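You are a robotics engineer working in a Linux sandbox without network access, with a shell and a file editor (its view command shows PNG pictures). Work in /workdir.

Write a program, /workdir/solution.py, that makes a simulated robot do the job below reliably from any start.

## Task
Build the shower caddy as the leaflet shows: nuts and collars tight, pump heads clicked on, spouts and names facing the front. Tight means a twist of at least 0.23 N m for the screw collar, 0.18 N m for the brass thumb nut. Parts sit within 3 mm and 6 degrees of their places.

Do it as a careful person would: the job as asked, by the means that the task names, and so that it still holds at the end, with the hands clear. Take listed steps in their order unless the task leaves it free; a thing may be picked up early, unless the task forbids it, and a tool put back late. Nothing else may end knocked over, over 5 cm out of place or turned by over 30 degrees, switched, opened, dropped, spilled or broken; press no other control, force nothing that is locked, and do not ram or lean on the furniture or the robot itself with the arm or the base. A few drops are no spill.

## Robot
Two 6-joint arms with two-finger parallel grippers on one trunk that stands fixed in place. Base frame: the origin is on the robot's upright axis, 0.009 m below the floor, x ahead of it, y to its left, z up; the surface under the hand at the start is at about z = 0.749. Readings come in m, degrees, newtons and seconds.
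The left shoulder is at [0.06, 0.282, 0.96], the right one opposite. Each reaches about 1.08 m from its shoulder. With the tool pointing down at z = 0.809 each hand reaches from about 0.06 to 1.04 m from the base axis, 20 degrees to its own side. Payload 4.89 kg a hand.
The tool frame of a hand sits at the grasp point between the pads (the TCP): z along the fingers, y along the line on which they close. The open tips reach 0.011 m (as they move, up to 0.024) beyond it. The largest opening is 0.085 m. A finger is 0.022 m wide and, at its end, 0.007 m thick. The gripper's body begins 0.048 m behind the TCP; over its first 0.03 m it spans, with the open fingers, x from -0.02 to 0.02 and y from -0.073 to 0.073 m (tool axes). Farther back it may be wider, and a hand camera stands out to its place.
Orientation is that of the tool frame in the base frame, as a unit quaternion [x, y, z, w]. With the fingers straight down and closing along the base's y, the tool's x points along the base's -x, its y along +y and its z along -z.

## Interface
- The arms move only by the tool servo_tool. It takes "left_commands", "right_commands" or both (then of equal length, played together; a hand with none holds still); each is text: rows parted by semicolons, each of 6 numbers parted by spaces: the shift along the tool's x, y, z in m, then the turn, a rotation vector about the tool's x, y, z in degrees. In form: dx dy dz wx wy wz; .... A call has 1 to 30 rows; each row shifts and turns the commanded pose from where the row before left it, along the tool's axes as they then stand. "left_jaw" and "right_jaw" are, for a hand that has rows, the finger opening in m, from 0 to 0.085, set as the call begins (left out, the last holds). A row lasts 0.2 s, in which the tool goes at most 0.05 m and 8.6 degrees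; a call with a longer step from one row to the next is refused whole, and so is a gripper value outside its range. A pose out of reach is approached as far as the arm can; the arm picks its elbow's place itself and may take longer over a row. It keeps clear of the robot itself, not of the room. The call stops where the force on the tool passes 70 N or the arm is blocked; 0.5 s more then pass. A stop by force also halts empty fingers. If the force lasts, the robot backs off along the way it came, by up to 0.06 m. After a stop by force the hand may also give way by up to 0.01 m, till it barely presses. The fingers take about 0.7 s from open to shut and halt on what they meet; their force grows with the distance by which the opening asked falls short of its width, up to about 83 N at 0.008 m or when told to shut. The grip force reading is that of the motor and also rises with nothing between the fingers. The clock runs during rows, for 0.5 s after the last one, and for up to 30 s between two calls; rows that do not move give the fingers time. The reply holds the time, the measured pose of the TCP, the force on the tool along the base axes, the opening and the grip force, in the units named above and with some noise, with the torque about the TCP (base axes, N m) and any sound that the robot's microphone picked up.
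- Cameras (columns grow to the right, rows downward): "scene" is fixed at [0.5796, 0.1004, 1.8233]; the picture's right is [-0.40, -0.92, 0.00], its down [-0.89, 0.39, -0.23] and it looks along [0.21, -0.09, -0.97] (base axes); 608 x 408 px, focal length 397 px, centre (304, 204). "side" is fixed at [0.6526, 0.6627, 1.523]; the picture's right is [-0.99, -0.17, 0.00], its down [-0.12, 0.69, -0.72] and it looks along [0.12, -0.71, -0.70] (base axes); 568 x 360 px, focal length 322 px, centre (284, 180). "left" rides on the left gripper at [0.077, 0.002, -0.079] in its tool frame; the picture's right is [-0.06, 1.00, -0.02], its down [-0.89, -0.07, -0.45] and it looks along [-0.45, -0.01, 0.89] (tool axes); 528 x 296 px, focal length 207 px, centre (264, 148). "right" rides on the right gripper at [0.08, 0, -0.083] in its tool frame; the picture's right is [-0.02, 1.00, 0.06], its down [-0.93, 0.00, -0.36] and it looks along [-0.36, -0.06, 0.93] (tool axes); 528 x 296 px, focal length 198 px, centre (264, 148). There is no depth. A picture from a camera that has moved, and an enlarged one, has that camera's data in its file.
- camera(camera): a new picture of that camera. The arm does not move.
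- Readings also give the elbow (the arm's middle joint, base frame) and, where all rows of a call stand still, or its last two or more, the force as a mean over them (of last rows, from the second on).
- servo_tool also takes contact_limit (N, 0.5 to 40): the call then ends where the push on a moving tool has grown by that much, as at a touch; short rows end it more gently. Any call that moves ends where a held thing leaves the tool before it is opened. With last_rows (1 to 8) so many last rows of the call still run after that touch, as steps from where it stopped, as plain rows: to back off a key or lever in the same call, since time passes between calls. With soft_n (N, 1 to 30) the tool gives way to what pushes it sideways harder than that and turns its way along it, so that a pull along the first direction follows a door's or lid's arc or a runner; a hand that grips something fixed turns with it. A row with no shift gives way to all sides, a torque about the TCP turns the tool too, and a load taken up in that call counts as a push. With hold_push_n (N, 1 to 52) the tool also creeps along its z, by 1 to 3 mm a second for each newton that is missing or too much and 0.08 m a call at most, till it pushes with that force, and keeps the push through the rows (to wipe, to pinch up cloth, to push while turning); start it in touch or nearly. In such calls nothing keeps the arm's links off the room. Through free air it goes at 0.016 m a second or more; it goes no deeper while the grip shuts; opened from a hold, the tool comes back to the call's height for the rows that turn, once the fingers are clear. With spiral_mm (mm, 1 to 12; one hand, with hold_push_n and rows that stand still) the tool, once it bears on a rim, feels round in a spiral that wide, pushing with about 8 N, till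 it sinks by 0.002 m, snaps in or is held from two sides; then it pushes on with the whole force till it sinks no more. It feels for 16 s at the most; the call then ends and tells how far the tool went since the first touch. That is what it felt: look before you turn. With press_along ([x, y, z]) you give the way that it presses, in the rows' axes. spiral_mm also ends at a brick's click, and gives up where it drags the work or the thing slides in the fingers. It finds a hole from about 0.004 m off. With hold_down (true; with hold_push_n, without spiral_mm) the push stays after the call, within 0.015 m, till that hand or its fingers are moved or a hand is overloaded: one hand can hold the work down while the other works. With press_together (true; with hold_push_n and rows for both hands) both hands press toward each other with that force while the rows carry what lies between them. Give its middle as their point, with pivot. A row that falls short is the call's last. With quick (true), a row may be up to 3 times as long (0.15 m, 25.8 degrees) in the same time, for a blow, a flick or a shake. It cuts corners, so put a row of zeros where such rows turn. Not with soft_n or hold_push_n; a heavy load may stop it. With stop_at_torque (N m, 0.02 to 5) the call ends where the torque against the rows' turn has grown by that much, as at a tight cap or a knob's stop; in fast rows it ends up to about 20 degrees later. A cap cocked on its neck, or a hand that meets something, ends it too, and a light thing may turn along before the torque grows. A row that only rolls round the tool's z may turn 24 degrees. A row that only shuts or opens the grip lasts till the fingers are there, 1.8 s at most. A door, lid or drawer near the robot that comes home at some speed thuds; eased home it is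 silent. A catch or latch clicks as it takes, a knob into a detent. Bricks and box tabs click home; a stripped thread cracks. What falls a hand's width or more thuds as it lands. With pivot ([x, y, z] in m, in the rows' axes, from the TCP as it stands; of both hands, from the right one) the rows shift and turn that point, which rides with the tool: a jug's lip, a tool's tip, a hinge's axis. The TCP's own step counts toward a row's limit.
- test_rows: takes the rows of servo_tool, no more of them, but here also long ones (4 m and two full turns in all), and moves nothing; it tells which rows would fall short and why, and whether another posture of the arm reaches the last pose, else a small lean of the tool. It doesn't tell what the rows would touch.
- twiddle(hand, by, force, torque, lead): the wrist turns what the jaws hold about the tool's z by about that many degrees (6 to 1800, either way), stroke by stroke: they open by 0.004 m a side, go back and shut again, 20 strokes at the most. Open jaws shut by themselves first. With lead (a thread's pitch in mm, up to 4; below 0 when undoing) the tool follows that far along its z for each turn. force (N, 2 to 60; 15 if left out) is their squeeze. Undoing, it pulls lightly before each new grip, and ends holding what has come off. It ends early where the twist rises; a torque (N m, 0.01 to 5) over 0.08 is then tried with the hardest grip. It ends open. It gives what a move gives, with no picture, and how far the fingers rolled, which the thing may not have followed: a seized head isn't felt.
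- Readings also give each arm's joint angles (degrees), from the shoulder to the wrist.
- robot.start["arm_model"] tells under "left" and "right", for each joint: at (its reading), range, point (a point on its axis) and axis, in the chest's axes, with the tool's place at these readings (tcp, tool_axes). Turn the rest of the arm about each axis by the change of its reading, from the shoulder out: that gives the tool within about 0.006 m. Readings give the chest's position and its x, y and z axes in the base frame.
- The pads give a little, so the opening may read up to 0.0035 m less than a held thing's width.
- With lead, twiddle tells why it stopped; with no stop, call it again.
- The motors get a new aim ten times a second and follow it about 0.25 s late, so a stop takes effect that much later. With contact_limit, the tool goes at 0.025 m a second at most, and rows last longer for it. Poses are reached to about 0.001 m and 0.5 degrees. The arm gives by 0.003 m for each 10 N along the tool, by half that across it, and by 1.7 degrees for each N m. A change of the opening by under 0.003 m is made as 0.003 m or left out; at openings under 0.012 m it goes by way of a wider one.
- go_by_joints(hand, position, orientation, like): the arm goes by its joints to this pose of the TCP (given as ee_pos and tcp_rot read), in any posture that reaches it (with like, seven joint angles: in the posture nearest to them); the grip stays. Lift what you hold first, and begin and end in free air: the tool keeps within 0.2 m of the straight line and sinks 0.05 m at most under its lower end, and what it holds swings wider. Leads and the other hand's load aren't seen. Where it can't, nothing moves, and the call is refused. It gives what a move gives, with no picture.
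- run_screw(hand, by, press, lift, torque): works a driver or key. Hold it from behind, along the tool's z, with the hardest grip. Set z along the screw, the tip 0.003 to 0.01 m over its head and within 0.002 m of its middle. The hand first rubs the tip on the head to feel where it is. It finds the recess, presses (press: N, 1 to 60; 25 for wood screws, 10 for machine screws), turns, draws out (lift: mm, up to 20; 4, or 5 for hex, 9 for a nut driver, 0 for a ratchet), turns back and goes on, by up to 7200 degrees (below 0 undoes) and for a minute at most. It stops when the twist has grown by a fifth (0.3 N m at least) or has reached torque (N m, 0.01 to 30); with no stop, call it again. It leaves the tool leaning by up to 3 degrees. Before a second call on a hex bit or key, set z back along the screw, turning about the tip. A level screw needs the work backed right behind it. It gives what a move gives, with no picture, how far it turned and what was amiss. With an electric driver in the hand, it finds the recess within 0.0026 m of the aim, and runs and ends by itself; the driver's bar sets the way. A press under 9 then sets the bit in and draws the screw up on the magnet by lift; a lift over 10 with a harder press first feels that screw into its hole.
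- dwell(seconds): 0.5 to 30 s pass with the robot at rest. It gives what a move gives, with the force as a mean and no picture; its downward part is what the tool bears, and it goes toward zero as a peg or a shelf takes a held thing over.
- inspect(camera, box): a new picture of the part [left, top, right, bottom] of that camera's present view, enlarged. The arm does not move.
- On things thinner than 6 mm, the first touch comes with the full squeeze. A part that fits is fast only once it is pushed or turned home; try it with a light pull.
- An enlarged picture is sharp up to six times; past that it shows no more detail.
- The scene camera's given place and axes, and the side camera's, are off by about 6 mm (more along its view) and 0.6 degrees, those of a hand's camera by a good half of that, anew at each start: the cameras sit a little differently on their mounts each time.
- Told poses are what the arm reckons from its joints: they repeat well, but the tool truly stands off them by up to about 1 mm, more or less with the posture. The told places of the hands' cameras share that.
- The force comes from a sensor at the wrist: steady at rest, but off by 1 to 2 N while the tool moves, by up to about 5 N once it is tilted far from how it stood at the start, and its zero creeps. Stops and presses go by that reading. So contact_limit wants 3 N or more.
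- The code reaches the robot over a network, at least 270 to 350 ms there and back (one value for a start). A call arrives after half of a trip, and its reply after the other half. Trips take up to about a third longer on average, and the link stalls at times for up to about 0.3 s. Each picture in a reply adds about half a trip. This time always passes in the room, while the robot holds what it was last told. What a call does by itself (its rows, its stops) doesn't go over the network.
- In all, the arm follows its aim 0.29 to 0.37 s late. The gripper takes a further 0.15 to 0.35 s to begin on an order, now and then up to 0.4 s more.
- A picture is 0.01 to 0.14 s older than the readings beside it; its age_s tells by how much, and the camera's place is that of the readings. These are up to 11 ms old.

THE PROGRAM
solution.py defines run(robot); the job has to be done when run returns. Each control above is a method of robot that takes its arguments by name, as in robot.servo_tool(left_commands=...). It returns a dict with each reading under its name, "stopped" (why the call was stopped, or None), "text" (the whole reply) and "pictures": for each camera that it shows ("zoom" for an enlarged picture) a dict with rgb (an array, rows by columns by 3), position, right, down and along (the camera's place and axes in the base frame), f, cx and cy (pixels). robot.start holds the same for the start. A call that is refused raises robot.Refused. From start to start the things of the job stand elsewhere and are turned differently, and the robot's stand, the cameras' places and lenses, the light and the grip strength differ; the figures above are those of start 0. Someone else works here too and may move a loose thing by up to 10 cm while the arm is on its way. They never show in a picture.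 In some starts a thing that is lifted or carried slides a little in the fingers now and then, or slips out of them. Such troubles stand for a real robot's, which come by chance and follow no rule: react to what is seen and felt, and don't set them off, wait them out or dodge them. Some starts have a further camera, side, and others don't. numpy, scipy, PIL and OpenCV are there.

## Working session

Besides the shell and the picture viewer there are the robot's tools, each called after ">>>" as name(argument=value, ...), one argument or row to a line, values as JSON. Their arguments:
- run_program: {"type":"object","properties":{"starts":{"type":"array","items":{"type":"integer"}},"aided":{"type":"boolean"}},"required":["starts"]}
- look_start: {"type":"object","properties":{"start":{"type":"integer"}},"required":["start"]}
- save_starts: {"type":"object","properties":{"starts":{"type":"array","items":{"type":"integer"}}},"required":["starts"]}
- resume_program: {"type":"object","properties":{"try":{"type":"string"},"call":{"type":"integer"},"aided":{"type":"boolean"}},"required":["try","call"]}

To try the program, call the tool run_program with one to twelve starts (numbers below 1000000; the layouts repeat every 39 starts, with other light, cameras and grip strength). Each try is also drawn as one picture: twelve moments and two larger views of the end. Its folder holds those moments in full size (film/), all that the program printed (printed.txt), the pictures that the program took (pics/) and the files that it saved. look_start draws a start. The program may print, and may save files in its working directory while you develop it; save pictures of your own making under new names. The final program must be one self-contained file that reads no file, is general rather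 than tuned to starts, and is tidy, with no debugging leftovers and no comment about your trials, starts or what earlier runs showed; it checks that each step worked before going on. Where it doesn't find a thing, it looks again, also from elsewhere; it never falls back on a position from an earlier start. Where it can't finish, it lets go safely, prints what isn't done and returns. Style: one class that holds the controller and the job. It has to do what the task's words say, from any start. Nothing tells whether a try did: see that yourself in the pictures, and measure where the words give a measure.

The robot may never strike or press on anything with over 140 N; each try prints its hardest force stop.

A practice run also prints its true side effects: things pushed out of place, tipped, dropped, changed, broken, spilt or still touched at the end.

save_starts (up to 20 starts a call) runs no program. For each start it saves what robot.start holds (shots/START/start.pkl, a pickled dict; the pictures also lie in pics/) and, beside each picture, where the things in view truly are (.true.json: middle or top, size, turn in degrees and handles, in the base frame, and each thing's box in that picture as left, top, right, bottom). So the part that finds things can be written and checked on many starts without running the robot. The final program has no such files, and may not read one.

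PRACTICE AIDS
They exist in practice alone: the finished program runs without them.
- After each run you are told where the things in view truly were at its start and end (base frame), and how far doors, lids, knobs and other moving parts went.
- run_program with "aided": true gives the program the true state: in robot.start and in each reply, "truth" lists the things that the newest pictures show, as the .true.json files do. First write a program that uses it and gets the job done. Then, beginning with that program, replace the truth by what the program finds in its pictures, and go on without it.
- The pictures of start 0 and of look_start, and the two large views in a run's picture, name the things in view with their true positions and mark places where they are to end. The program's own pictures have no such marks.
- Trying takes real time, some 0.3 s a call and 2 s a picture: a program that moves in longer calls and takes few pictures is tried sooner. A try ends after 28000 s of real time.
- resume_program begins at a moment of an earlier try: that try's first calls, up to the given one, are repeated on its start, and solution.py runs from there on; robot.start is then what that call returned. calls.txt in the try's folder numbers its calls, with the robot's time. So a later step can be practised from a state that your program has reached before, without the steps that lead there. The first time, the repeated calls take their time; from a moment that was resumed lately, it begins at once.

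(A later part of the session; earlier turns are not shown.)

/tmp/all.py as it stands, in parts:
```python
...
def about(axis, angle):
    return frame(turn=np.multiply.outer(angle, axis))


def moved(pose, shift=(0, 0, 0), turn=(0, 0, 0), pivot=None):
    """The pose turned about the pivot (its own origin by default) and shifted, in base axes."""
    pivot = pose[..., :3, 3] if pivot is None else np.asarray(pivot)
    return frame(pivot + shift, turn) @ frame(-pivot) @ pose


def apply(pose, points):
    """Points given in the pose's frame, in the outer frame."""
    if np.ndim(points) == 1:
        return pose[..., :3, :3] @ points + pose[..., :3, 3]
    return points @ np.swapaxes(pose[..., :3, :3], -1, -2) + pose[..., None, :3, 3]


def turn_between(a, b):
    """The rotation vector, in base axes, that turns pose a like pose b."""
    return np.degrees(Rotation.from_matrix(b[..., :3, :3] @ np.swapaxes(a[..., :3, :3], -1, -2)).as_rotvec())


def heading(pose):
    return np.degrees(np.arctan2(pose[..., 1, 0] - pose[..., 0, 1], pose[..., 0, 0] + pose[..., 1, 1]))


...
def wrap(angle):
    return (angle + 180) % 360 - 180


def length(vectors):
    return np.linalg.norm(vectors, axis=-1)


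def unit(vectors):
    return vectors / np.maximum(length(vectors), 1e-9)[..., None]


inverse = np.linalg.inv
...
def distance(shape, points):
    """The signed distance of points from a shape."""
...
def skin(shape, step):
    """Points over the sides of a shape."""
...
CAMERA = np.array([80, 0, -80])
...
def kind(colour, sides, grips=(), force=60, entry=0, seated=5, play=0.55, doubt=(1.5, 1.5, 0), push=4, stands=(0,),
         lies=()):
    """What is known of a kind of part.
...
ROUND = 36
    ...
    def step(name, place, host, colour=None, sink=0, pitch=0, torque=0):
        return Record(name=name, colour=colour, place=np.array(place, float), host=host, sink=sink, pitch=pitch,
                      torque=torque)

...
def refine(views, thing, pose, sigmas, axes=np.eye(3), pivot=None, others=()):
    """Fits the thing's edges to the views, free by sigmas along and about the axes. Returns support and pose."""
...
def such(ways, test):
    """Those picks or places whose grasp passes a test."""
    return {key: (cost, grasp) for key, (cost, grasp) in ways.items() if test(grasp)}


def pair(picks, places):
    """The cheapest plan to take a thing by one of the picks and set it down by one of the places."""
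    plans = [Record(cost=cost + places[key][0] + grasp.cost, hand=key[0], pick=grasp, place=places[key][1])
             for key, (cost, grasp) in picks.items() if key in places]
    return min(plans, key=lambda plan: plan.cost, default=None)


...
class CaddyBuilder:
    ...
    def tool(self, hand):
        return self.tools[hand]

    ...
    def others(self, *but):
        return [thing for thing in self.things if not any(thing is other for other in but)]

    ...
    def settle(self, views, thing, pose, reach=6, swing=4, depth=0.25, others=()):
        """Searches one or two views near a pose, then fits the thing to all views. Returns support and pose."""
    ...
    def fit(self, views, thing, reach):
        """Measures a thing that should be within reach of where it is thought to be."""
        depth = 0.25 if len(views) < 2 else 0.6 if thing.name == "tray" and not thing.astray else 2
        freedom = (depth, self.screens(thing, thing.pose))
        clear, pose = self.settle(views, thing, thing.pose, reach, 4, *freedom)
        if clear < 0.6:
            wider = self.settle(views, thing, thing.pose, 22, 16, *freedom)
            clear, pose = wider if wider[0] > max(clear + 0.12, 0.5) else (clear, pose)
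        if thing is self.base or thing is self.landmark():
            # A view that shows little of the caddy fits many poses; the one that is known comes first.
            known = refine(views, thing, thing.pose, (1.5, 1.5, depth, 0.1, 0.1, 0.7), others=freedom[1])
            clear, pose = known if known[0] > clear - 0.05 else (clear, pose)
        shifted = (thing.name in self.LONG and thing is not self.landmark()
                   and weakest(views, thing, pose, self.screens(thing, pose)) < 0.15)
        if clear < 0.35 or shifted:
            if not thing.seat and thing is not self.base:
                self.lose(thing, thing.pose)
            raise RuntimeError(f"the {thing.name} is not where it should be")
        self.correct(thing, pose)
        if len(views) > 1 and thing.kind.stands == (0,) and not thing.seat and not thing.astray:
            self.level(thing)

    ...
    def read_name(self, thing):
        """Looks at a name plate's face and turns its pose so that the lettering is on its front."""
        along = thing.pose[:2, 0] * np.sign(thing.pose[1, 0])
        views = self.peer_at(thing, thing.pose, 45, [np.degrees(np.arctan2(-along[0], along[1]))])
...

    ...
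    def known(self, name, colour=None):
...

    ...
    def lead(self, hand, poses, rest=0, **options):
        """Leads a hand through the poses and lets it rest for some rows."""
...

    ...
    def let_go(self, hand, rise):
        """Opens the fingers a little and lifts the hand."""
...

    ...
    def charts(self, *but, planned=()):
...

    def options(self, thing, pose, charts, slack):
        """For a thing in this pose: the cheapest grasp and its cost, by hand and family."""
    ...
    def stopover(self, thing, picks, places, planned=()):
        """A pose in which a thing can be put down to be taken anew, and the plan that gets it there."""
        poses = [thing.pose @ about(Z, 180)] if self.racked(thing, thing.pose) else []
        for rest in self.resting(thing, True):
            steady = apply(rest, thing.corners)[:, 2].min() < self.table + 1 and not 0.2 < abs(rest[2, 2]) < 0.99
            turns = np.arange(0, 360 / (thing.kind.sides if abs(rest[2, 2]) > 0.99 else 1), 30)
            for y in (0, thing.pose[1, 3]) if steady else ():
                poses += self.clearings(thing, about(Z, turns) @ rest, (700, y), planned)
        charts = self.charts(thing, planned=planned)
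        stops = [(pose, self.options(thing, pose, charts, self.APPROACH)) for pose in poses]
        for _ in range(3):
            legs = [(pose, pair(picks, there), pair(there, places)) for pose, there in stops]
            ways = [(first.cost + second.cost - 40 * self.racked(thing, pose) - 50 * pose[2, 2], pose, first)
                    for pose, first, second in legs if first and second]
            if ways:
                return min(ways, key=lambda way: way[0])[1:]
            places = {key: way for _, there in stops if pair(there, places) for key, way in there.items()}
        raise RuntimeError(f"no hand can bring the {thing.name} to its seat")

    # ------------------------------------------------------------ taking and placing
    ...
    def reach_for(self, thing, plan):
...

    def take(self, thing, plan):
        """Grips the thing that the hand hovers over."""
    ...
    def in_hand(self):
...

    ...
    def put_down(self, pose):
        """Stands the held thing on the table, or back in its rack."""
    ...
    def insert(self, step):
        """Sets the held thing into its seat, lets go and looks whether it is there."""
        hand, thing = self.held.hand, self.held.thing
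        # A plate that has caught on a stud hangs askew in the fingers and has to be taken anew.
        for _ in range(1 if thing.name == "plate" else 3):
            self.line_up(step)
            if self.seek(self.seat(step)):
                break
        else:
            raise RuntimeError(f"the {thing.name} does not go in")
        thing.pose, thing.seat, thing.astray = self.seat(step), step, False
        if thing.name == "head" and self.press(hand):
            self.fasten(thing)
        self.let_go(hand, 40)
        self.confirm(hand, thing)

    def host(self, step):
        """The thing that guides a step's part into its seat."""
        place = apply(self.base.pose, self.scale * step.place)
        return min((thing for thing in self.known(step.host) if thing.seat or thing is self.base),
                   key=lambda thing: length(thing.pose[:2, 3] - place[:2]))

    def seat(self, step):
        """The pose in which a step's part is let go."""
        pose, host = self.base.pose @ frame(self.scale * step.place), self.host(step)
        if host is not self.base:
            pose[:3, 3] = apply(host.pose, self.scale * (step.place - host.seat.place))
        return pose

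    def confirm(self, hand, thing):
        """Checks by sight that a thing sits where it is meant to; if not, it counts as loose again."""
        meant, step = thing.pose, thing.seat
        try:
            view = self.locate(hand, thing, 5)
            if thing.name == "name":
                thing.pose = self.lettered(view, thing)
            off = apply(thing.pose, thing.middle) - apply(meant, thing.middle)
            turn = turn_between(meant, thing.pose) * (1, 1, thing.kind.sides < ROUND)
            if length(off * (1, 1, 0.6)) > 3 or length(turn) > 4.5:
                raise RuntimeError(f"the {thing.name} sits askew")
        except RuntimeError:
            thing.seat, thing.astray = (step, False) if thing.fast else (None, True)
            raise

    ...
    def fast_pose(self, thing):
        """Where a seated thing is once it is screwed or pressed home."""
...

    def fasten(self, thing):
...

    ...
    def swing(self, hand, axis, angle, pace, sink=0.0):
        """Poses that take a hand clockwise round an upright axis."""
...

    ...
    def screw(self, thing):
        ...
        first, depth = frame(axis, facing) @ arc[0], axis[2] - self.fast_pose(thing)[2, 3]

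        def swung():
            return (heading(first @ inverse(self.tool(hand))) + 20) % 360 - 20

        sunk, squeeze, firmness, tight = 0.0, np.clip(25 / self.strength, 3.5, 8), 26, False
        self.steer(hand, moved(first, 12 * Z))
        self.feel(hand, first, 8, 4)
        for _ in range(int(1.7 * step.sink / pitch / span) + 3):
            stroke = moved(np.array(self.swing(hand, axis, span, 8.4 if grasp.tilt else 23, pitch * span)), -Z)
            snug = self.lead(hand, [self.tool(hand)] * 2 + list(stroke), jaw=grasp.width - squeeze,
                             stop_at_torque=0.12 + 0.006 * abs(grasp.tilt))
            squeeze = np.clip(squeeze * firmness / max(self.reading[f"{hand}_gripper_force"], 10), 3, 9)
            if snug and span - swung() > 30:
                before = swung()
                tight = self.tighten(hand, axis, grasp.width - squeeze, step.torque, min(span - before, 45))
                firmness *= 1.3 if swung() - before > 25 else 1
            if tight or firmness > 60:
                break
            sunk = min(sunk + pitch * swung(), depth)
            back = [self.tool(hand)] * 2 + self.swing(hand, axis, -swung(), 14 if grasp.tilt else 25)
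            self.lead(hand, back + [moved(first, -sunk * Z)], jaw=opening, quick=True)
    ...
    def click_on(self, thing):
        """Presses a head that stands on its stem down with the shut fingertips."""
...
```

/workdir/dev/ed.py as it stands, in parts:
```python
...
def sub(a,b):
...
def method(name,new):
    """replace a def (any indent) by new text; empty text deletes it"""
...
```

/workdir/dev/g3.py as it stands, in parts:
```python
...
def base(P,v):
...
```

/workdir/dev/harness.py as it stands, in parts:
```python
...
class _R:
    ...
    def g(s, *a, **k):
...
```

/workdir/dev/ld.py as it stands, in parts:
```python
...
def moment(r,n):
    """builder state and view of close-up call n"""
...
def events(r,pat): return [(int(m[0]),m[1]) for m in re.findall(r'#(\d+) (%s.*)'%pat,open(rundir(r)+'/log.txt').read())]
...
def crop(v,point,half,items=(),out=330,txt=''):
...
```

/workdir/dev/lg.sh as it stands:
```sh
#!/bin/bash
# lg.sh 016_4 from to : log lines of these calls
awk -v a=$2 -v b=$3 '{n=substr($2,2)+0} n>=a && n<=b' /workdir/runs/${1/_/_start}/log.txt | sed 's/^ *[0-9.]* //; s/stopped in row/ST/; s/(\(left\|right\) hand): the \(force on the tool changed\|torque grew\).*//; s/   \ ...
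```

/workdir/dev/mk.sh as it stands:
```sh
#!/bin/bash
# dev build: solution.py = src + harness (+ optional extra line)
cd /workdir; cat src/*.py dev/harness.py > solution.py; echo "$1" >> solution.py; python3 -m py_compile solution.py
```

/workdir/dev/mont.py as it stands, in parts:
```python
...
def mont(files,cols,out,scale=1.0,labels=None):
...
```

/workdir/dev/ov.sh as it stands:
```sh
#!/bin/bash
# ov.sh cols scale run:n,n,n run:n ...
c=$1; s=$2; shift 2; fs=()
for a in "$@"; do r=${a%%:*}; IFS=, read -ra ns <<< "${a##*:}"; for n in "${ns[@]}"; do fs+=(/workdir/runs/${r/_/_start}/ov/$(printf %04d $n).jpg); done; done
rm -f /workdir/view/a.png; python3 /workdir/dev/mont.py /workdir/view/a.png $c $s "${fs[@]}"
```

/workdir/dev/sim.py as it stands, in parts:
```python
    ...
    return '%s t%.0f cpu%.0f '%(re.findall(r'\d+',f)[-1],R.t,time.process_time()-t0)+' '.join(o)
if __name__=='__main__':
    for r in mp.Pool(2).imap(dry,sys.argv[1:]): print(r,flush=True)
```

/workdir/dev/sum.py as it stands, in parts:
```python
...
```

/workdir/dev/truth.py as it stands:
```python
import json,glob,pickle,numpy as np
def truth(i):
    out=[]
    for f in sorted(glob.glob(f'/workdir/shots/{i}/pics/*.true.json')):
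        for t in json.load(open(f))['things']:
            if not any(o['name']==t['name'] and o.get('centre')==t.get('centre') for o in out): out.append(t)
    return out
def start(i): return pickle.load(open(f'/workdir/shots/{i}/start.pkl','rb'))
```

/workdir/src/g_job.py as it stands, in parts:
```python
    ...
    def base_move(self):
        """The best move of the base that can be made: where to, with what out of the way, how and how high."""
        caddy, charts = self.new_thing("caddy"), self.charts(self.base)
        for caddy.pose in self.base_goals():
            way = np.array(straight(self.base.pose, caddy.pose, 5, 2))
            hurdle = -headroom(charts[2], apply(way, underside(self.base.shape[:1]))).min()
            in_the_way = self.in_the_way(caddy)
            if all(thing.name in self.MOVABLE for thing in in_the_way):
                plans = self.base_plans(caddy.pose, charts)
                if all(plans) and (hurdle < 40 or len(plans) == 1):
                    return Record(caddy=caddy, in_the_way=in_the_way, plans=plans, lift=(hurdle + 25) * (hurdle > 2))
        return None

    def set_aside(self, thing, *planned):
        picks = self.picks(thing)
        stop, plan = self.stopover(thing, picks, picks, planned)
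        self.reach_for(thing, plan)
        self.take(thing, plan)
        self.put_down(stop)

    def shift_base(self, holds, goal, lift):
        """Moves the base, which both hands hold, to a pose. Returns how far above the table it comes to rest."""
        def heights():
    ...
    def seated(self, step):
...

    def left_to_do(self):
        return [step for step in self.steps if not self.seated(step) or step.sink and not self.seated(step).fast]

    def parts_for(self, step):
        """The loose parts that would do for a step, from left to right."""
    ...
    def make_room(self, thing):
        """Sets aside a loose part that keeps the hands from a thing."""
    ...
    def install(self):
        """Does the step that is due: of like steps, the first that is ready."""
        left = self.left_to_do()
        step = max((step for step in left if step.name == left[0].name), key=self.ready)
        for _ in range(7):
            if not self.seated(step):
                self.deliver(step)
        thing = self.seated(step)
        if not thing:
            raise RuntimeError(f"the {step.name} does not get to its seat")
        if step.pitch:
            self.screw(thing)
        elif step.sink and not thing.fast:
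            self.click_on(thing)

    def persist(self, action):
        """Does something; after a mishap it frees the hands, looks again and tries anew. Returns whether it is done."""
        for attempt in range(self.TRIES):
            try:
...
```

```bash
cd /workdir/dev; ./lg.sh 058_234 505 534 140 | tail -32 | grep -v "feel"; ./lg.sh 058_272 292 345 125 | grep "stop_" | awk 'NR%2==0'; ./ov.sh 3 0.5 058_234:531,533 058_272:97,244,92,239
```

```text
#506 HOVER head dark [699.1 345.2 749.6] h-71.6 t0.0 left tilt -20 closing 168.75 168.75 at [0. 0. 12.3] cost 12
#507 r 24 [419.4 -598.9 1101.8] F [0.2 0.3 1.1] T -0.04 0.02 -0.02 gap 41.5 0 e109 s-46
#508 l 21 left_=0.0387 [685. 404.1 820.2] F [0.7 0.8 0.1] T -0.09 0.12 -0.02 gap 38.5 0 e116 s-4
#510 l 4 [692.2 343.8 820.6] F [1. 0.6 -0.8] T -0.07 0.13 -0.01 gap 38.5 0 e113 s2
#511 fit head dark 0.80 [699.2 345.2 749.5] h-72.3 t0.0 moved [0. 0.1 -0.2] [-0. -0. -0.7] [511, 509]
#512 l 4 [693.1 345. 800.1] F [0.5 0.6 0.1] T -0.07 0.1 -0.02 gap 38.5 0 e114 s1
#513 l 6 conta=6 [692.4 344.6 780.3] F [0.9 0.7 0.1] T -0.08 0.14 -0.03 gap 38.5 0 e114 s1
#514 l 1 left_=0.0131 [692.4 344.6 780.3] F [0.9 0.6 0.1] T -0.06 0.14 -0.02 gap 24.0 39 e114 s1
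#515 l 17 [907.9 71.2 961.8] F [0.3 1.5 -0.6] T -0.18 0.04 -0.06 gap 24.0 39 e45 s2
#517 l 4 [897. 14.4 962. ] F [0.1 1.1 -0.7] T -0.15 0.01 -0.03 gap 24.0 38 e38 s5
#518 grip head 0.54 foot [-0.3 -0.2 -0.1] [0.1 -0.1 0.3]
#518 fit pump light 0.61 [903.2 12.6 776.6] h-91.1 t0.0 moved [-0.1 0.2 -0.2] [0. -0. -0.] [518, 516]
#519 l 1 [896.2 14.5 955.1] F [0.3 1.1 0. ] T -0.12 0.06 -0.04 gap 24.0 38 e40 s5
#520 l 5 conta=4 [896.3 14.5 950.8] F [0.5 1.1 0.6] T -0.14 0.08 -0.04 gap 24.0 38 e40 s6 ST 5 
#521 l 3 conta=8 [896.1 14.4 949.7] F [0.6 1.2 6.5] T -0.16 0.04 -0.05 gap 24.0 38 e41 s6
#521 SEEK True [0.1 0.1 2. ] [0.1 -0.4 0.2]
#522 l 3 [896. 14.2 948.2] F [-0.3 1. 16.8] T -0.18 -0.03 -0.04 gap 24.0 38 e42 s6
#523 l 3 [896.8 14.6 946.7] F [-1.8 1.1 27.9] T -0.24 -0.1 -0.04 gap 23.5 38 e42 s6
#524 l 3 [896.1 14.6 943.6] F [-0.5 3.1 36.6] T -0.27 -0.22 -0.01 gap 24.0 38 e44 s6
#525 l 3 [895.5 14.8 930. ] F [0. 2.3 28.3] T -0.18 -0.1 -0.04 gap 24.0 38 e44 s6 heard: snap
#526 l 2 [895.9 14.9 931.8] F [0.1 1.9 18.2] T -0.14 -0.05 -0.06 gap 24.0 38 e43 s6
#527 l 1 [895.3 14.8 932.6] F [1.4 1.2 12. ] T -0.13 -0.06 -0.05 gap 24.0 38 e43 s6
#528 l 1 [895.5 14.8 932.9] F [0.9 1.1 9.9] T -0.11 0.0 -0.03 gap 24.0 37 e43 s6
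#529 l 1 left_=0.033 [895.1 15. 933.9] F [0.4 1.5 -0.3] T -0.16 0.07 -0.07 gap 33.3 0 e43 s6
#530 l 3 [895.8 14.6 967.7] F [0.2 1.5 -0.6] T -0.19 0.01 -0.07 gap 33.3 0 e38 s6
#532 l 4 [908.4 73.5 968.1] F [0.2 0.8 -0.4] T -0.07 0.03 -0.04 gap 33.3 0 e44 s2
#533 fit head dark 0.35 [902.5 12.9 911.1] h-96.1 t0.0 moved [-0.5 1.6 0.7] [-0. -0. -4.9] [531, 533]
#533 !!! insert RuntimeError('the head sits askew')
#534 l 1 left_=0.0423 [908.3 73.3 967.9] F [0.4 0.8 -0.3] T -0.08 0.04 -0.03 gap 42.5 0 e44 s2
#299 l 17 stop_=0.39 left_=0.0216 [937.3 7.4 892.6] F [4.2 2.5 2.9] T -0.03 -0.02 0.1 gap 26.8 24 e24 s-77
#303 l 17 stop_=0.39 left_=0.0217 [938.1 2.7 891.7] F [-2.9 -1.2 3.6] T -0.09 0.01 0.04 gap 26.4 24 e22 s-77
#307 l 17 stop_=0.39 left_=0.021 [940.4 4.3 890.8] F [-2.7 0. 3.9] T -0.05 0.15 -0.01 gap 26.4 28 e21 s-77
#311 l 17 stop_=0.39 left_=0.021 [938.3 7.5 891. ] F [1.8 4.2 4.4] T 0.01 0.1 0.04 gap 26.4 29 e23 s-77
#315 l 17 stop_=0.39 left_=0.0211 [939.5 3. 890.5] F [-5.4 -0.9 2.8] T -0.05 0.2 -0.02 gap 26.0 24 e24 s-76
#319 l 17 stop_=0.39 left_=0.0212 [938.9 6.2 889. ] F [2.4 4.8 4.2] T 0.07 0.03 0.05 gap 26.0 24 e23 s-77
#323 l 17 stop_=0.39 left_=0.0214 [938.2 5.3 888.5] F [-0.2 -0.5 3.8] T 0.02 -0.05 0.01 gap 26.0 24 e24 s-77
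#327 l 17 stop_=0.39 left_=0.0206 [938.3 5.1 888.3] F [-0.9 -0.9 3. ] T 0.01 0.02 0.0 gap 26.0 29 e24 s-76
#331 l 17 stop_=0.39 left_=0.0208 [939. 4.8 887.2] F [0.6 0.8 3.8] T 0.1 0.06 -0.03 gap 25.6 29 e23 s-76
#335 l 17 stop_=0.39 left_=0.0211 [938.4 8. 885.5] F [1.5 3.7 3. ] T -0.01 0.03 0.03 gap 26.0 24 e24 s-77
#339 l 17 stop_=0.39 left_=0.0215 [939.5 6.9 885.8] F [-0.7 3.9 2.2] T -0.01 0.03 0.01 gap 26.4 23 e24 s-76 ST 17 
#343 l 17 stop_=0.39 left_=0.0214 [939.1 5.3 885.8] F [2. 3. 2.] T 0.0 -0.07 -0.1 gap 26.0 24 e24 s-75 ST 17 
```

View /workdir/view/a.png

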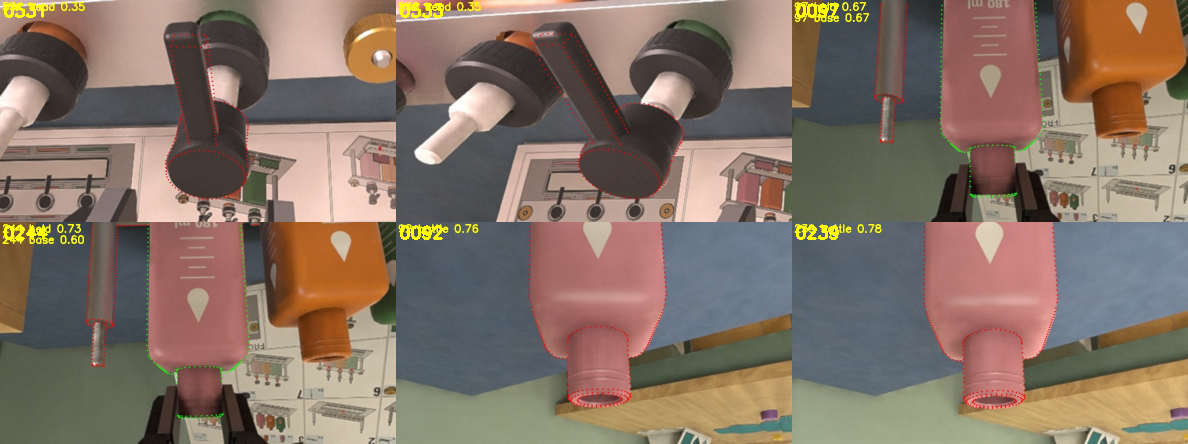

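```bash
cd /workdir/dev; cat > t58.py <<'E'
import re,glob,numpy as np,collections
H=[];B=collections.defaultdict(list)
for f in sorted(glob.glob('../runs/0[3-9]*_start*/log.txt')):
    r=f.split('/')[2].replace('start','')
    if r[:3] not in ('030','033','035','038','047','050','054','055','058'): continue
    A=list(open(f)); L=[l for l in A if '   . ' not in l]; hb=None
    for i,l in enumerate(L):
        if 'HOVER' in l: tilt=int(re.search(r'tilt (\S+)',l)[1]); hv=i
        if ' fit pump' in l: hb=float(re.search(r' h(-?\d\S+)',l)[1])
        if ' grip head' in l: g=l
        if ' fit head' in l and 'SEEK True' in L[i-1]:
            t=float(re.findall(r'\[(.*?)\]',l)[2].split()[-1]); n=int(re.search(r'#(\d+)',g)[1])
            gap=[re.search(r'gap (\S+ \S+)',x)[1] for x in A if '#%d   .'%(n+1) in x][0]
            H.append((abs(t),r,n,tilt,'pick',L[hv+1].split()[5],'held',g.split()[4],re.findall(r'\[(.*?)\]',g)[1].split()[-1],'end',l.split()[5],t,gap))
        if ' grip bottle' in l and 'fit base' in L[i+1] and 'SEEK' not in L[i-1]:
            n=0
            for x in L[i+2:]:
                if 'feel' not in x: break
                n+=1
            B[abs(tilt)].append((n+1)//2)
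print(len(H),np.percentile([h[0] for h in H],[50,80,95]))
for h in sorted(H,reverse=True):
    if h[0]>1.8 or float(h[10])<.55: print(*h[1:])
for k in sorted(B): print(k,len(B[k]),[n for n in B[k] if n>1])
E
python3 t58.py; grep -h "TIGHT False" ../runs/05[0458]*/log.txt | cut -d' ' -f5- | cut -c1-110 | head -12; ./ov.sh 2 0.6 058_234:511,518
```

```text
192 [0.3   0.68  1.145]
058_234 518 -20 pick 0.80 held 0.54 0.3 end 0.35 -4.9 24.0 38
050_214 577 -15 pick 0.83 held 0.62 0.7 end 0.48 -0.9 25.3 45
0 25 [2, 11, 10, 10]
5 11 []
10 25 []
15 32 []
20 33 []
25 17 []
30 26 [10]
35 14 [10]
40 13 []
45 11 [2, 10, 10]
50 15 [7, 7, 10, 10, 11, 10, 10]
False grip 23 0.01 0.09 0.11 0.15 0.16 0.17 0.21 0.24 0.27 0.25 0.26 0.27 0.26 0.23 0.24 0.21
False grip 18 -0.05 0.06 0.05 0.14 0.19 0.2 0.17 0.26 0.19 0.13 0.15 0.11 0.12 0.06 0.06 0.12
False grip 23 0.0 0.15 0.22 0.19 0.19 0.16 0.12 0.11 0.09 0.07 0.01 0.1 0.17 0.2 0.2 0.18
False grip 21 -0.01 0.15 0.13 0.1 0.07 0.02 0.0 0.06 0.14 0.19 0.05 0.16 0.12 0.13 0.09 0.08
False grip 24 -0.02 0.22 0.2 0.21 0.19 0.14 0.1 0.09 -0.02 0.01 0.1 0.2 0.2 0.15 0.13 0.12
False grip 23 0.02 0.07 0.11 0.15 0.17 0.19 0.21 0.26 0.24 0.22 0.23 0.19 0.2 0.15 0.15 0.12
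False grip 22 -0.01 0.07 0.12 0.18 0.16 0.13 0.14 0.1 0.08 0.04 -0.02 0.06 0.14 0.17 0.13 0.14
False grip 26 -0.03 0.11 0.16 0.19 0.17 0.13 0.1 0.09 0.05 0.04 0.0 0.05 0.14 0.15 0.16 0.12
grip 23 0.02 0.01 0.42 0.3 0.23 0.25 0.24 0.23 0.16 0.21 0.18 0.2 0.2 0.21 0.19 0.19
False grip 25 0.0 0.19 0.18 0.2 0.23 0.19 0.14 0.09 0.21 0.15 0.13 0.09 0.1 0.18 0.25 0.26
False grip 23 0.04 0.04 0.05 0.05 0.07 0.06
False grip 23 0.02 0.15 0.22 0.2 0.16 0.19 0.13 0.09 0.09 0.03 0.05 0.13 0.2 0.22 0.21 0.17
```

View /workdir/view/a.png

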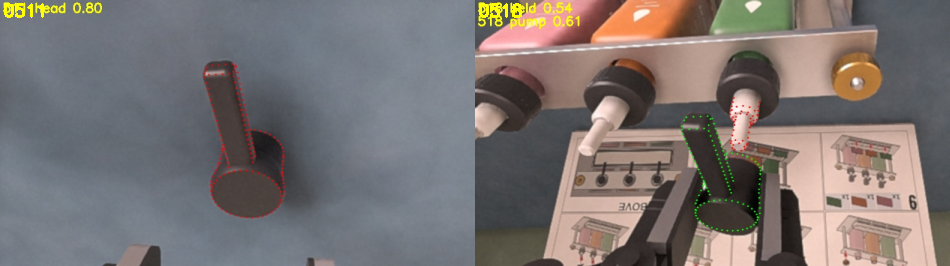

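```bash
cd /workdir/dev; cat > t59.py <<'E'
from ld import *
import multiprocessing as mp
def job(a):
    r,n=a; c,view=moment(r,n); held=c.held; thing=held.thing; tool=c.tool(held.hand)
    give = min(c.gap(held.hand) / held.width, 1) if thing.name == "bottle" else 1
    squash = tool @ np.diag([1, give, 1, 1]) @ inverse(tool)
    pose, closing = squash @ c.in_hand(), tool[:3, 1]
    axes = np.array([np.cross(closing, pose[:3, 2]), closing, pose[:3, 2]]).T
    pivot, screens = apply(pose, held.point), c.screens(thing, pose)
    F=[refine([view], thing, pose@about(Z,t), (0.7, 0.4, 0.3, 0.2, 0.7, 1), axes, pivot, screens) for t in (0,-3,3,-6,6,-9,9,-12,12,-15,15)]
    b=max(F,key=lambda f:f[0]); tb=lambda p:turn_between(pose,p)[2]
    return r,n,round(F[0][0],2),round(tb(F[0][1]),1),round(b[0],2),round(tb(b[1]),1)
if __name__=='__main__':
    J=[(r,n) for r in (d.split('/')[-1].replace('start','') for p in sys.argv[2:] for d in sorted(glob.glob('../runs/%s_*'%p))) for n,_ in events(r,'grip '+sys.argv[1])]
    R=mp.Pool(2).map(job,J); print(len(R),np.percentile([r[2] for r in R],[5,50,95]))
    for r in R:
        if abs(r[5]-r[3])>1.5: print(*r)
E
timeout 550 python3 t59.py head 038 047 050 054 055 058
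./mk.sh 'def run(robot):
    c = resumed(robot,"058_234",533); t = [t for t in c.known("head") if t.seat][0]; meant = t.pose; h = "left"
    def look():
        ps = c.vantages(h, c.tool(h), c.gap(h), t, t.pose)[::-1]; vs = c.look_from(h, ps, c.visible(t), 10)
        cl, t.pose = c.settle(vs, t, t.pose, 6, 16, 2, c.screens(t, t.pose)); print("head", cl, turn_between(meant, t.pose))
    look()
    w = such(c.options(t, t.pose, c.charts(t, *c.known("pump")), 8), lambda g: g.hold is t.kind.grips[0]); w = {k: v for k, v in w.items() if k[0] == h}; p = pair(w, w)
    for k in range(2):
        g = t.pose @ p.pick.pose; c.steer(h, moved(g, 35 * Z), jaw=p.pick.width + 12); c.feel(h, g, 6, 4); c.jaws(h, p.pick.width - 8); print("T0", c.twist(h))
        for _ in range(3):
            c.lead(h, c.swing(h, t.pose[:3, 3], turn_between(meant, t.pose)[2] / 3, 2)); print(c.twist(h), c.force(h))
        c.let_go(h, 40); look()'
```

```text
138 [0.59 0.7  0.78]
055_230 651 0.66 -0.2 0.73 14.9
058_235 603 0.64 0.1 0.66 3.0
```

>>> resume_program(
  try="058_start234",
  call=533,
)

```text
start 234: the program ran to its end; ended at 1280 s after 25 calls; force stops 0; side effects: none; picture: runs/059_start234/film.png
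truly, at the start (base frame, m): caddy base middle [0.898, -0.05, 0.816], turned -103.0 degrees; green caddy bottle middle [0.801, 0.374, 0.813], turned 141.0 degrees; dip tube pump middle [0.847, -0.282, 0.832], turned -121.0 degrees; green name plate middle [0.738, -0.358, 0.77], turned -71.0 degrees; orange caddy bottle middle [0.825, 0.216, 0.813], turned -49.0 degrees; dip tube pump middle [0.869, -0.334, 0.832], turned 146.0 degrees; orange name plate middle [0.765, -0.439, 0.77], turned -71.0 degrees; pink caddy bottle middle [0.96, 0.333, 0.813], turned -91.0 degrees; dip tube pump middle [0.891, -0.386, 0.832], turned 96.0 degrees; pink name plate middle [0.711, -0.277, 0.77], turned 109.0 degrees; lock plate middle [0.734, -0.087, 0.764], turned -81.0 degrees; white drip tray middle [0.635, -0.028, 0.758], turned -95.0 degrees; screw collar middle [0.727, 0.182, 0.757], turned -94.0 degrees; pump head middle [0.665, 0.134, 0.759], turned -39.0 degrees; screw collar middle [0.655, -0.388, 0.757], turned -75.0 degrees; pump head middle [0.659, 0.233, 0.759], turned -88.0 degrees
truly, at the end (base frame, m): caddy base middle [0.873, -0.059, 0.816], turned -91.0 degrees; green caddy bottle middle [0.903, 0.012, 0.82], turned 88.0 degrees; dip tube pump middle [0.903, 0.012, 0.848], turned -61.0 degrees; green name plate middle [0.738, -0.358, 0.77], turned -71.0 degrees; orange caddy bottle middle [0.901, -0.059, 0.82], turned -3.0 degrees; dip tube pump middle [0.901, -0.059, 0.848], turned 125.0 degrees; orange name plate middle [0.765, -0.439, 0.77], turned -71.0 degrees; pink caddy bottle middle [0.9, -0.131, 0.82], turned -93.0 degrees; dip tube pump middle [0.899, -0.131, 0.848], turned 145.0 degrees; pink name plate middle [0.711, -0.277, 0.77], turned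 109.0 degrees; lock plate middle [0.901, -0.06, 0.861], turned 88.0 degrees; white drip tray middle [0.847, -0.058, 0.766], turned -91.0 degrees; screw collar middle [0.901, -0.059, 0.882], turned -140.0 degrees; pump head middle [0.665, 0.134, 0.759], turned -39.0 degrees; screw collar middle [0.9, -0.131, 0.882], turned -94.0 degrees; pump head middle [0.659, 0.233, 0.759], turned -88.0 degrees
head 0.45775121617738596 [-0.  -0.  -8.8]
T0 -0.01
-0.04 [0.3 1.8 0.1]
-0.12 [-0.2  1.6  0. ]
-0.11 [ 0.4  1.5 -0.4]
head 0.5178432429123493 [-0.  -0.1  2.5]
T0 -0.02
-0.02 [0.6 0.9 0. ]
-0.03 [ 0.4  1.1 -0.1]
-0.03 [ 0.3  1.  -0.5]
head 0.4841093795310145 [-0.  -0.1 -0.1]
```

```bash
cd /workdir/dev; cat > p51.py <<'E'
from ed import *
sub('''        clear, pose = self.settle(views, thing, thing.pose, reach, 4, *freedom)
''','''        swing = 16 if thing.name == "head" and thing.seat else 4
        clear, pose = self.settle(views, thing, thing.pose, reach, swing, *freedom)
''')
sub('''(1, 1, thing.kind.sides < ROUND)
''','''(1, 1, thing.kind.sides < ROUND and thing.name != "head")
''')
sub('''        self.fasten(thing)
        self.confirm(plan.hand, thing)
''','''        self.fasten(thing)
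        self.confirm(plan.hand, thing)

    def off_front(self, head):
        return wrap(heading(head.pose) - heading(self.base.pose))

    def swivel(self, head):
        """Turns the spout of a head that is clicked on to the front."""
        picks = such(self.picks(head, *self.known("pump")), lambda grasp: grasp.hold is head.kind.grips[0])
        plan = pair(picks, picks)
        if not plan:
            raise RuntimeError("no hand can turn the head")
        self.reach_for(head, plan)
        self.take(head, plan)
        self.held, angle = None, self.off_front(head)
        self.lead(plan.hand, self.swing(plan.hand, head.pose[:3, 3], angle, 2))
        head.pose = head.pose @ about(Z, -angle)
        self.let_go(plan.hand, 40)
        self.confirm(plan.hand, head)
''')
method('left_to_do','''    def done(self, step):
        thing = self.seated(step)
        return thing and (thing.fast or not step.sink) and (step.name != "head" or abs(self.off_front(thing)) < 6)

    def left_to_do(self):
        return [step for step in self.steps if not self.done(step)]
''')
sub('''            self.click_on(thing)
''','''            self.click_on(thing)
        for _ in range(3):
            if step.name == "head" and abs(self.off_front(thing)) > 3:
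                self.swivel(thing)
''')
sub('''        raise RuntimeError(f"no hand can bring the {thing.name} to its seat")
''','''        return None
''')
sub('''"""A pose in which a thing can be put down to be taken anew, and the plan that gets it there."""''',
    '''"""A pose in which a thing can be put down to be taken anew and the plan that gets it there, if any."""''')
method('set_aside','''    def set_aside(self, thing, *planned):
        picks = self.picks(thing)
        stop, plan = self.stopover(thing, picks, picks, planned) or (None, None)
        if not plan:
            raise RuntimeError(f"there is no room for the {thing.name}")
        self.reach_for(thing, plan)
        self.take(thing, plan)
        self.put_down(stop)
''')
method('deliver','''    def places(self, thing, step):
        """The ways to set a part into its seat: those in which the hand's camera sees it well, and all that will do."""
        places = self.options(thing, self.seat(step), self.charts(thing), self.RELEASE)
        if thing.name in ("bottle", "head", "name"):
            places = such(places, lambda grasp: grasp.hold.width == thing.kind.grips[0].width)
        if thing.name == "tray":
            places = such(places, lambda grasp: grasp.closing % 180)
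        if thing.name == "bottle":
            return such(places, lambda grasp: abs(grasp.tilt) <= 40) or places, places
        if thing.name == "name":
            # The camera has to see the plate's face, and best from well above.
            places = such(places, lambda grasp: abs(unit(apply(grasp.pose, CAMERA))[1]) > 0.38)
            return such(places, lambda grasp: unit(apply(grasp.pose, CAMERA))[2] > 0.48) or places, places
        return places, places

    def first_leg(self, thing, picks, choices):
        """Where a part is to stop over, if at all, and the plan that takes it there or to its seat."""
        for places in choices:
            plan = pair(picks, places)
            leg = (None, plan) if plan else self.stopover(thing, picks, places)
            if leg:
                return leg
        raise RuntimeError(f"no hand can bring the {thing.name} to its seat")

    def deliver(self, step):
        """Takes a loose part to its seat, by way of the table where one grip will not do."""
        ways = []
        for rank, thing in enumerate(self.parts_for(step)):
            picks, choices = self.picks(thing), self.places(thing, step)
            plan = pair(picks, choices[0])
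            cost = (plan.cost + 15 * rank if plan else 1000) - 1000 * thing.astray if picks else 2000
            ways.append((cost, thing, picks, choices))
        _, thing, picks, choices = min(ways, key=lambda way: way[0])
        for other in (other for other in self.others(thing) if other.astray):
            if distance(thing.shape, apply(inverse(self.seat(step)) @ other.pose, skin(other.shape, 8))).min() < 0:
                return self.set_aside(other)
        if not picks:
            return self.make_room(thing)
        if thing.name == "name" and not thing.checked:
            return self.read_name(thing)
        stop, plan = self.first_leg(thing, picks, choices)
        self.reach_for(thing, plan)
        self.take(thing, plan)
        if stop is None:
            self.insert(step)
        else:
            self.put_down(stop)
''')
sub('''        for _ in range(int(1.7 * step.sink / pitch / span) + 3):
            stroke = moved(np.array(self.swing(hand, axis, span, 8.4 if grasp.tilt else 23, pitch * span)), -Z)
            snug = self.lead(hand, [self.tool(hand)] * 2 + list(stroke), jaw=grasp.width - squeeze,
                             stop_at_torque=0.12 + 0.006 * abs(grasp.tilt))
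            squeeze = np.clip(squeeze * firmness / max(self.reading[f"{hand}_gripper_force"], 10), 3, 9)
''','''        for count in range(int(1.7 * step.sink / pitch / span) + 4):
            # A leaning hand may not feel the thread's end in a fast stroke, so from there on it also tries slowly.
            snug = grasp.tilt and sunk == depth and count % 3 == 1
            if not snug:
                stroke = moved(np.array(self.swing(hand, axis, span, 8.4 if grasp.tilt else 23, pitch * span)), -Z)
                snug = self.lead(hand, [self.tool(hand)] * 2 + list(stroke), jaw=grasp.width - squeeze,
                                 stop_at_torque=0.12 + 0.006 * abs(grasp.tilt))
                squeeze = np.clip(squeeze * firmness / max(self.reading[f"{hand}_gripper_force"], 10), 3, 9)
''')
E
python3 p51.py; cat > t60.py <<'E'
from ld import *
import multiprocessing as mp
def job(a):
    r,ns=a; vs=[moment(r,n) for n in ns]; c=vs[-1][0]; vs=[v for _,v in vs]
    t=min((t for t in c.known('head') if t.seat),key=lambda t:length(t.pose[:2,3]-vs[0].tool[:2,3])); m=t.pose
    try: c.fit(vs,t,5)
    except RuntimeError as e: return r,ns,99
    return r,ns,round(c.off_front(t),1)
if __name__=='__main__':
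    J=[]
    for d in (d for p in sys.argv[1:] for d in sorted(glob.glob('../runs/%s_*'%p))):
        L=[l for l in open(d+'/log.txt') if '   . ' not in l]
        J+=[(d.split('/')[-1].replace('start',''),eval(re.findall(r'\[[^[]*\]',l)[-1])) for i,l in enumerate(L) if ' fit head' in l and 'SEEK True' in L[i-1]]
    R=mp.Pool(2).map(job,J); print(len(R),[r for r in R if abs(r[2])>1.6])
E
timeout 560 python3 t60.py 038 047 050 054 055 058
```

```text
126 [('058_234', [531, 533], np.float64(-6.4))]
```

```bash
cd /workdir/dev; ./mk.sh 'def run(robot):
    CaddyBuilder.first_look = CaddyBuilder.bring_base = lambda s: None
    if robot.start["time_s"] > 1000:
        c = resumed(robot,"058_234",533); c.steps = c.steps[:14]; c.confirm("left", [t for t in c.known("head") if t.seat][0])
    else:
        c = resumed(robot,"058_272",88); c.steps = c.steps[:6]
    c.build()'
```

```text
(no output)
```

>>> resume_program(
  try="058_start234",
  call=533,
)

```text
start 234: the program ran to its end; ended at 1276 s after 19 calls; force stops 0; side effects: none; picture: runs/060_start234/film.png
truly, at the start (base frame, m): caddy base middle [0.898, -0.05, 0.816], turned -103.0 degrees; green caddy bottle middle [0.801, 0.374, 0.813], turned 141.0 degrees; dip tube pump middle [0.847, -0.282, 0.832], turned -121.0 degrees; green name plate middle [0.738, -0.358, 0.77], turned -71.0 degrees; orange caddy bottle middle [0.825, 0.216, 0.813], turned -49.0 degrees; dip tube pump middle [0.869, -0.334, 0.832], turned 146.0 degrees; orange name plate middle [0.765, -0.439, 0.77], turned -71.0 degrees; pink caddy bottle middle [0.96, 0.333, 0.813], turned -91.0 degrees; dip tube pump middle [0.891, -0.386, 0.832], turned 96.0 degrees; pink name plate middle [0.711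, -0.277, 0.77], turned 109.0 degrees; lock plate middle [0.734, -0.087, 0.764], turned -81.0 degrees; white drip tray middle [0.635, -0.028, 0.758], turned -95.0 degrees; screw collar middle [0.727, 0.182, 0.757], turned -94.0 degrees; pump head middle [0.665, 0.134, 0.759], turned -39.0 degrees; screw collar middle [0.655, -0.388, 0.757], turned -75.0 degrees; pump head middle [0.659, 0.233, 0.759], turned -88.0 degrees
truly, at the end (base frame, m): caddy base middle [0.873, -0.059, 0.816], turned -91.0 degrees; green caddy bottle middle [0.903, 0.013, 0.82], turned 90.0 degrees; dip tube pump middle [0.903, 0.012, 0.848], turned -59.0 degrees; green name plate middle [0.738, -0.358, 0.77], turned -71.0 degrees; orange caddy bottle middle [0.901, -0.059, 0.82], turned -3.0 degrees; dip tube pump middle [0.901, -0.059, 0.848], turned 125.0 degrees; orange name plate middle [0.765, -0.439, 0.77], turned -71.0 degrees; pink caddy bottle middle [0.9, -0.131, 0.82], turned -93.0 degrees; dip tube pump middle [0.899, -0.131, 0.848], turned 145.0 degrees; pink name plate middle [0.711, -0.277, 0.77], turned 109.0 degrees; lock plate middle [0.901, -0.06, 0.861], turned 88.0 degrees; white drip tray middle [0.847, -0.058, 0.766], turned -91.0 degrees; screw collar middle [0.901, -0.059, 0.882], turned -140.0 degrees; pump head middle [0.665, 0.134, 0.759], turned -39.0 degrees; screw collar middle [0.9, -0.131, 0.882], turned -94.0 degrees; pump head middle [0.659, 0.233, 0.759], turned -88.0 degrees
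The caddy is built.
```

>>> resume_program(
  try="058_start272",
  call=88,
)

```text
start 272: the program ran to its end; ended at 562 s after 139 calls; force stops 0; side effects: none; picture: runs/061_start272/film.png
truly, at the start (base frame, m): caddy base middle [0.894, -0.134, 0.809], turned -97.0 degrees; green caddy bottle middle [0.876, 0.145, 0.805], turned -137.0 degrees; dip tube pump middle [0.87, -0.344, 0.825], turned 57.0 degrees; green name plate middle [0.76, -0.533, 0.761], turned 96.0 degrees; orange caddy bottle middle [0.675, 0.35, 0.805], turned 60.0 degrees; dip tube pump middle [0.861, -0.402, 0.825], turned 97.0 degrees; orange name plate middle [0.751, -0.445, 0.761], turned 96.0 degrees; pink caddy bottle middle [0.846, 0.297, 0.805], turned 147.0 degrees; dip tube pump middle [0.854, -0.461, 0.825], turned -65.0 degrees; pink name plate middle [0.742, -0.356, 0.761], turned 96.0 degrees; lock plate middle [0.759, -0.115, 0.755], turned -106.0 degrees; white drip tray middle [0.673, -0.121, 0.749], turned -96.0 degrees; screw collar middle [0.758, 0.126, 0.747], turned 153.0 degrees; pump head middle [0.63, 0.121, 0.75], turned -95.0 degrees; screw collar middle [0.785, 0.175, 0.747], turned -94.0 degrees; pump head middle [0.688, 0.227, 0.75], turned -87.0 degrees
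truly, at the end (base frame, m): caddy base middle [0.894, -0.134, 0.809], turned -98.0 degrees; green caddy bottle middle [0.934, -0.064, 0.813], turned 172.0 degrees; dip tube pump middle [0.87, -0.344, 0.825], turned 57.0 degrees; green name plate middle [0.76, -0.533, 0.761], turned 96.0 degrees; orange caddy bottle middle [0.924, -0.138, 0.813], turned -7.0 degrees; dip tube pump middle [0.861, -0.402, 0.825], turned 97.0 degrees; orange name plate middle [0.751, -0.445, 0.761], turned 96.0 degrees; pink caddy bottle middle [0.914, -0.212, 0.813], turned 172.0 degrees; dip tube pump middle [0.854, -0.461, 0.825], turned -65.0 degrees; pink name plate middle [0.742, -0.356, 0.761], turned 96.0 degrees; lock plate middle [0.923, -0.138, 0.856], turned 82.0 degrees; white drip tray middle [0.867, -0.131, 0.757], turned -97.0 degrees; screw collar middle [0.758, 0.126, 0.747], turned 153.0 degrees; pump head middle [0.63, 0.121, 0.75], turned -95.0 degrees; screw collar middle [0.785, 0.175, 0.747], turned -94.0 degrees; pump head middle [0.688, 0.227, 0.75], turned -87.0 degrees
The caddy is built.
```

```bash
cd /workdir/dev; ./lg.sh 060_234 0 60 140 | grep -v "^#[0-9]* [lr] [0-9]"; python3 sum.py 061; grep -E "TIGHT|STOP" ../runs/061_start272/log.txt | cut -c1-150
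```

```text
#3 fit head dark 0.40 [902.9 12.6 910.4] h-99.2 t0.0 moved [0. 2.2 0. ] [-0. -0. -8.] [1, 3]
#3 == STEP head None [-70. 28. 162.] real 3 cpu 1
#3 HOVER head dark [902.9 12.6 910.4] h-99.2 t0.0 left tilt -20 closing 168.75 168.75 at [0. 0. 12.3] cost 12
#7 fit head dark 0.49 [902.3 13.5 909.2] h-93.2 t0.0 moved [-0.9 -0.7 -1.2] [-0. -0. 6.] [7, 5]
#9 feel False [-0.7 -0. 0.8]
#16 fit head dark 0.49 [902.8 12.9 908.9] h-92.1 t0.1 moved [0.5 -0.4 -0.4] [-0. -0. -0.9] [14, 16]
272 | pre:, bot:l0r-5, pla:r30, nut:r-25 ~l-50/120x26 | 562.2 #139   . l 26 left_=0.085 right=0
 153.2 #0 STOP [684.   12.  740.5] h0.0 t0.0
 545.2 #131 TIGHT True grip 26 -0.07 0.17 0.23 0.18 0.09
```

```bash
cd /workdir/dev; ./ov.sh 2 0.7 060_234:5,7,14,16; ./lg.sh 061_272 122 131 120
```

```text
#122 l 17 stop_=0.42 left_=0.0214 [941. 5.9 883.4] F [-3.7 4.5 2.6] T 0.08 -0.15 0.0 gap 25.6 24 e28 s-75 ST 17 
#123 l 12 quick=1 left_=0.0345 [932.6 -8.8 884.9] F [-0.1 -0.4 0.2] T 0.09 0.01 -0.07 gap 35.2 0 e27 s48
#124 l 17 stop_=0.42 left_=0.0209 [941.4 5. 883.5] F [2. 0.7 1.9] T -0.2 -0.08 0.01 gap 25.6 28 e27 s-76 ST 17 
#125 l 12 quick=1 left_=0.0345 [933. -9.3 884.6] F [-0.2 -0.7 0.1] T 0.11 0.01 -0.04 gap 34.8 0 e27 s48
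#126 l 3 left_=0.0428 [932.9 -9. 884.6] F [-0.4 -0.4 0. ] T 0.08 -0.02 -0.07 gap 42.8 0 e27 s48
#127 l 1 left_=0.0213 [933. -9.4 884.7] F [-3.5 0. 0. ] T -0.07 -0.05 -0.1 gap 26.0 24 e27 s48
#128 l 2 [932.9 -8.4 884.3] F [5.3 -2.9 -0.2] T 0.0 -0.13 0.17 gap 26.0 25 e31 s45
#129 l 2 [933.1 -7.7 884.4] F [5.5 -3.6 0.5] T 0.07 -0.09 0.23 gap 26.4 24 e34 s41
#130 l 2 [932.6 -7.5 884.4] F [4.2 -1.8 1.3] T 0.07 -0.03 0.18 gap 26.4 26 e38 s38
#131 l 2 [932.4 -6.8 884.4] F [3.4 -2.5 -0.2] T 0.04 -0.14 0.09 gap 26.4 26 e40 s35
#131 TIGHT True grip 26 -0.07 0.17 0.23 0.18 0.09
```

View /workdir/view/a.png

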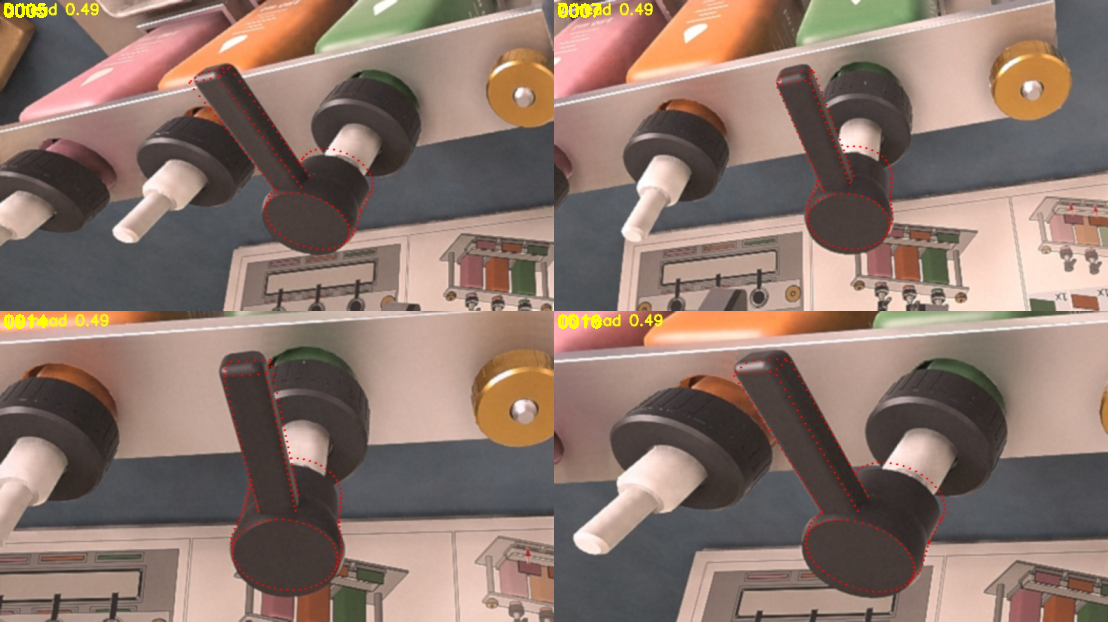

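```bash
cd /workdir/dev; cat > t61.py <<'E'
from ld import *
rng=np.random.default_rng(0); ims=[]
for r,ns in [('058_234',(511,509)),('058_234',(531,533)),('060_234',(7,5)),('060_234',(14,16))]:
    vs=[moment(r,n) for n in ns]; c=vs[-1][0]; vs=[v for _,v in vs]
    t=min((t for t in c.known('head')),key=lambda t:length(t.pose[:2,3]-vs[0].tool[:2,3])); m=c.fast_pose(t) if t.seat else t.pose
    F=[refine(vs,t,moved(m,rng.normal(0,2,3),rng.normal(0,4,3)),(3,3,3,6,6,6),others=c.screens(t,m)) for _ in range(30)]
    for cl,p in sorted(F,key=lambda f:-f[0])[:2]: print(r,ns,'%.2f'%cl,(inverse(m)@p)[:3,3],turn_between(np.eye(4),inverse(m)@p))
    p=max(F,key=lambda f:f[0])[1]; ims+=[crop(v,apply(p,t.middle),42,[(t,p)],270) for v in vs]
mont(ims,4,'../view/a.png',1)
E
python3 t61.py
```

```text
058_234 (511, 509) 0.83 [0.15 0.11 0.1 ] [ 1.34 -0.69  0.01]
058_234 (511, 509) 0.83 [0.15 0.13 0.11] [ 1.4  -0.73  0.05]
058_234 (531, 533) 0.73 [0.69 0.09 0.51] [ 5.1  -5.46 -1.41]
058_234 (531, 533) 0.73 [0.65 0.08 0.54] [ 5.1  -5.22 -1.48]
060_234 (7, 5) 0.73 [0.73 1.06 0.14] [ 6.61 -4.88  0.83]
060_234 (7, 5) 0.72 [0.79 1.02 0.26] [ 6.82 -5.7   1.15]Traceback (most recent call last):
  File "/workdir/dev/t61.py", line 4, in <module>
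    vs=[moment(r,n) for n in ns]; c=vs[-1][0]; vs=[v for _,v in vs]
        ~~~~~~^^^^^
  File "/workdir/dev/ld.py", line 40, in moment
    c=state(r,n); p=pic(zooms(r)[n]); h=min(HANDS,key=lambda h:length(c.tool(h)[:3,3]-camera_pose(p)[:3,3]))
                        ~~~~~~~~^^^
KeyError: 14
```

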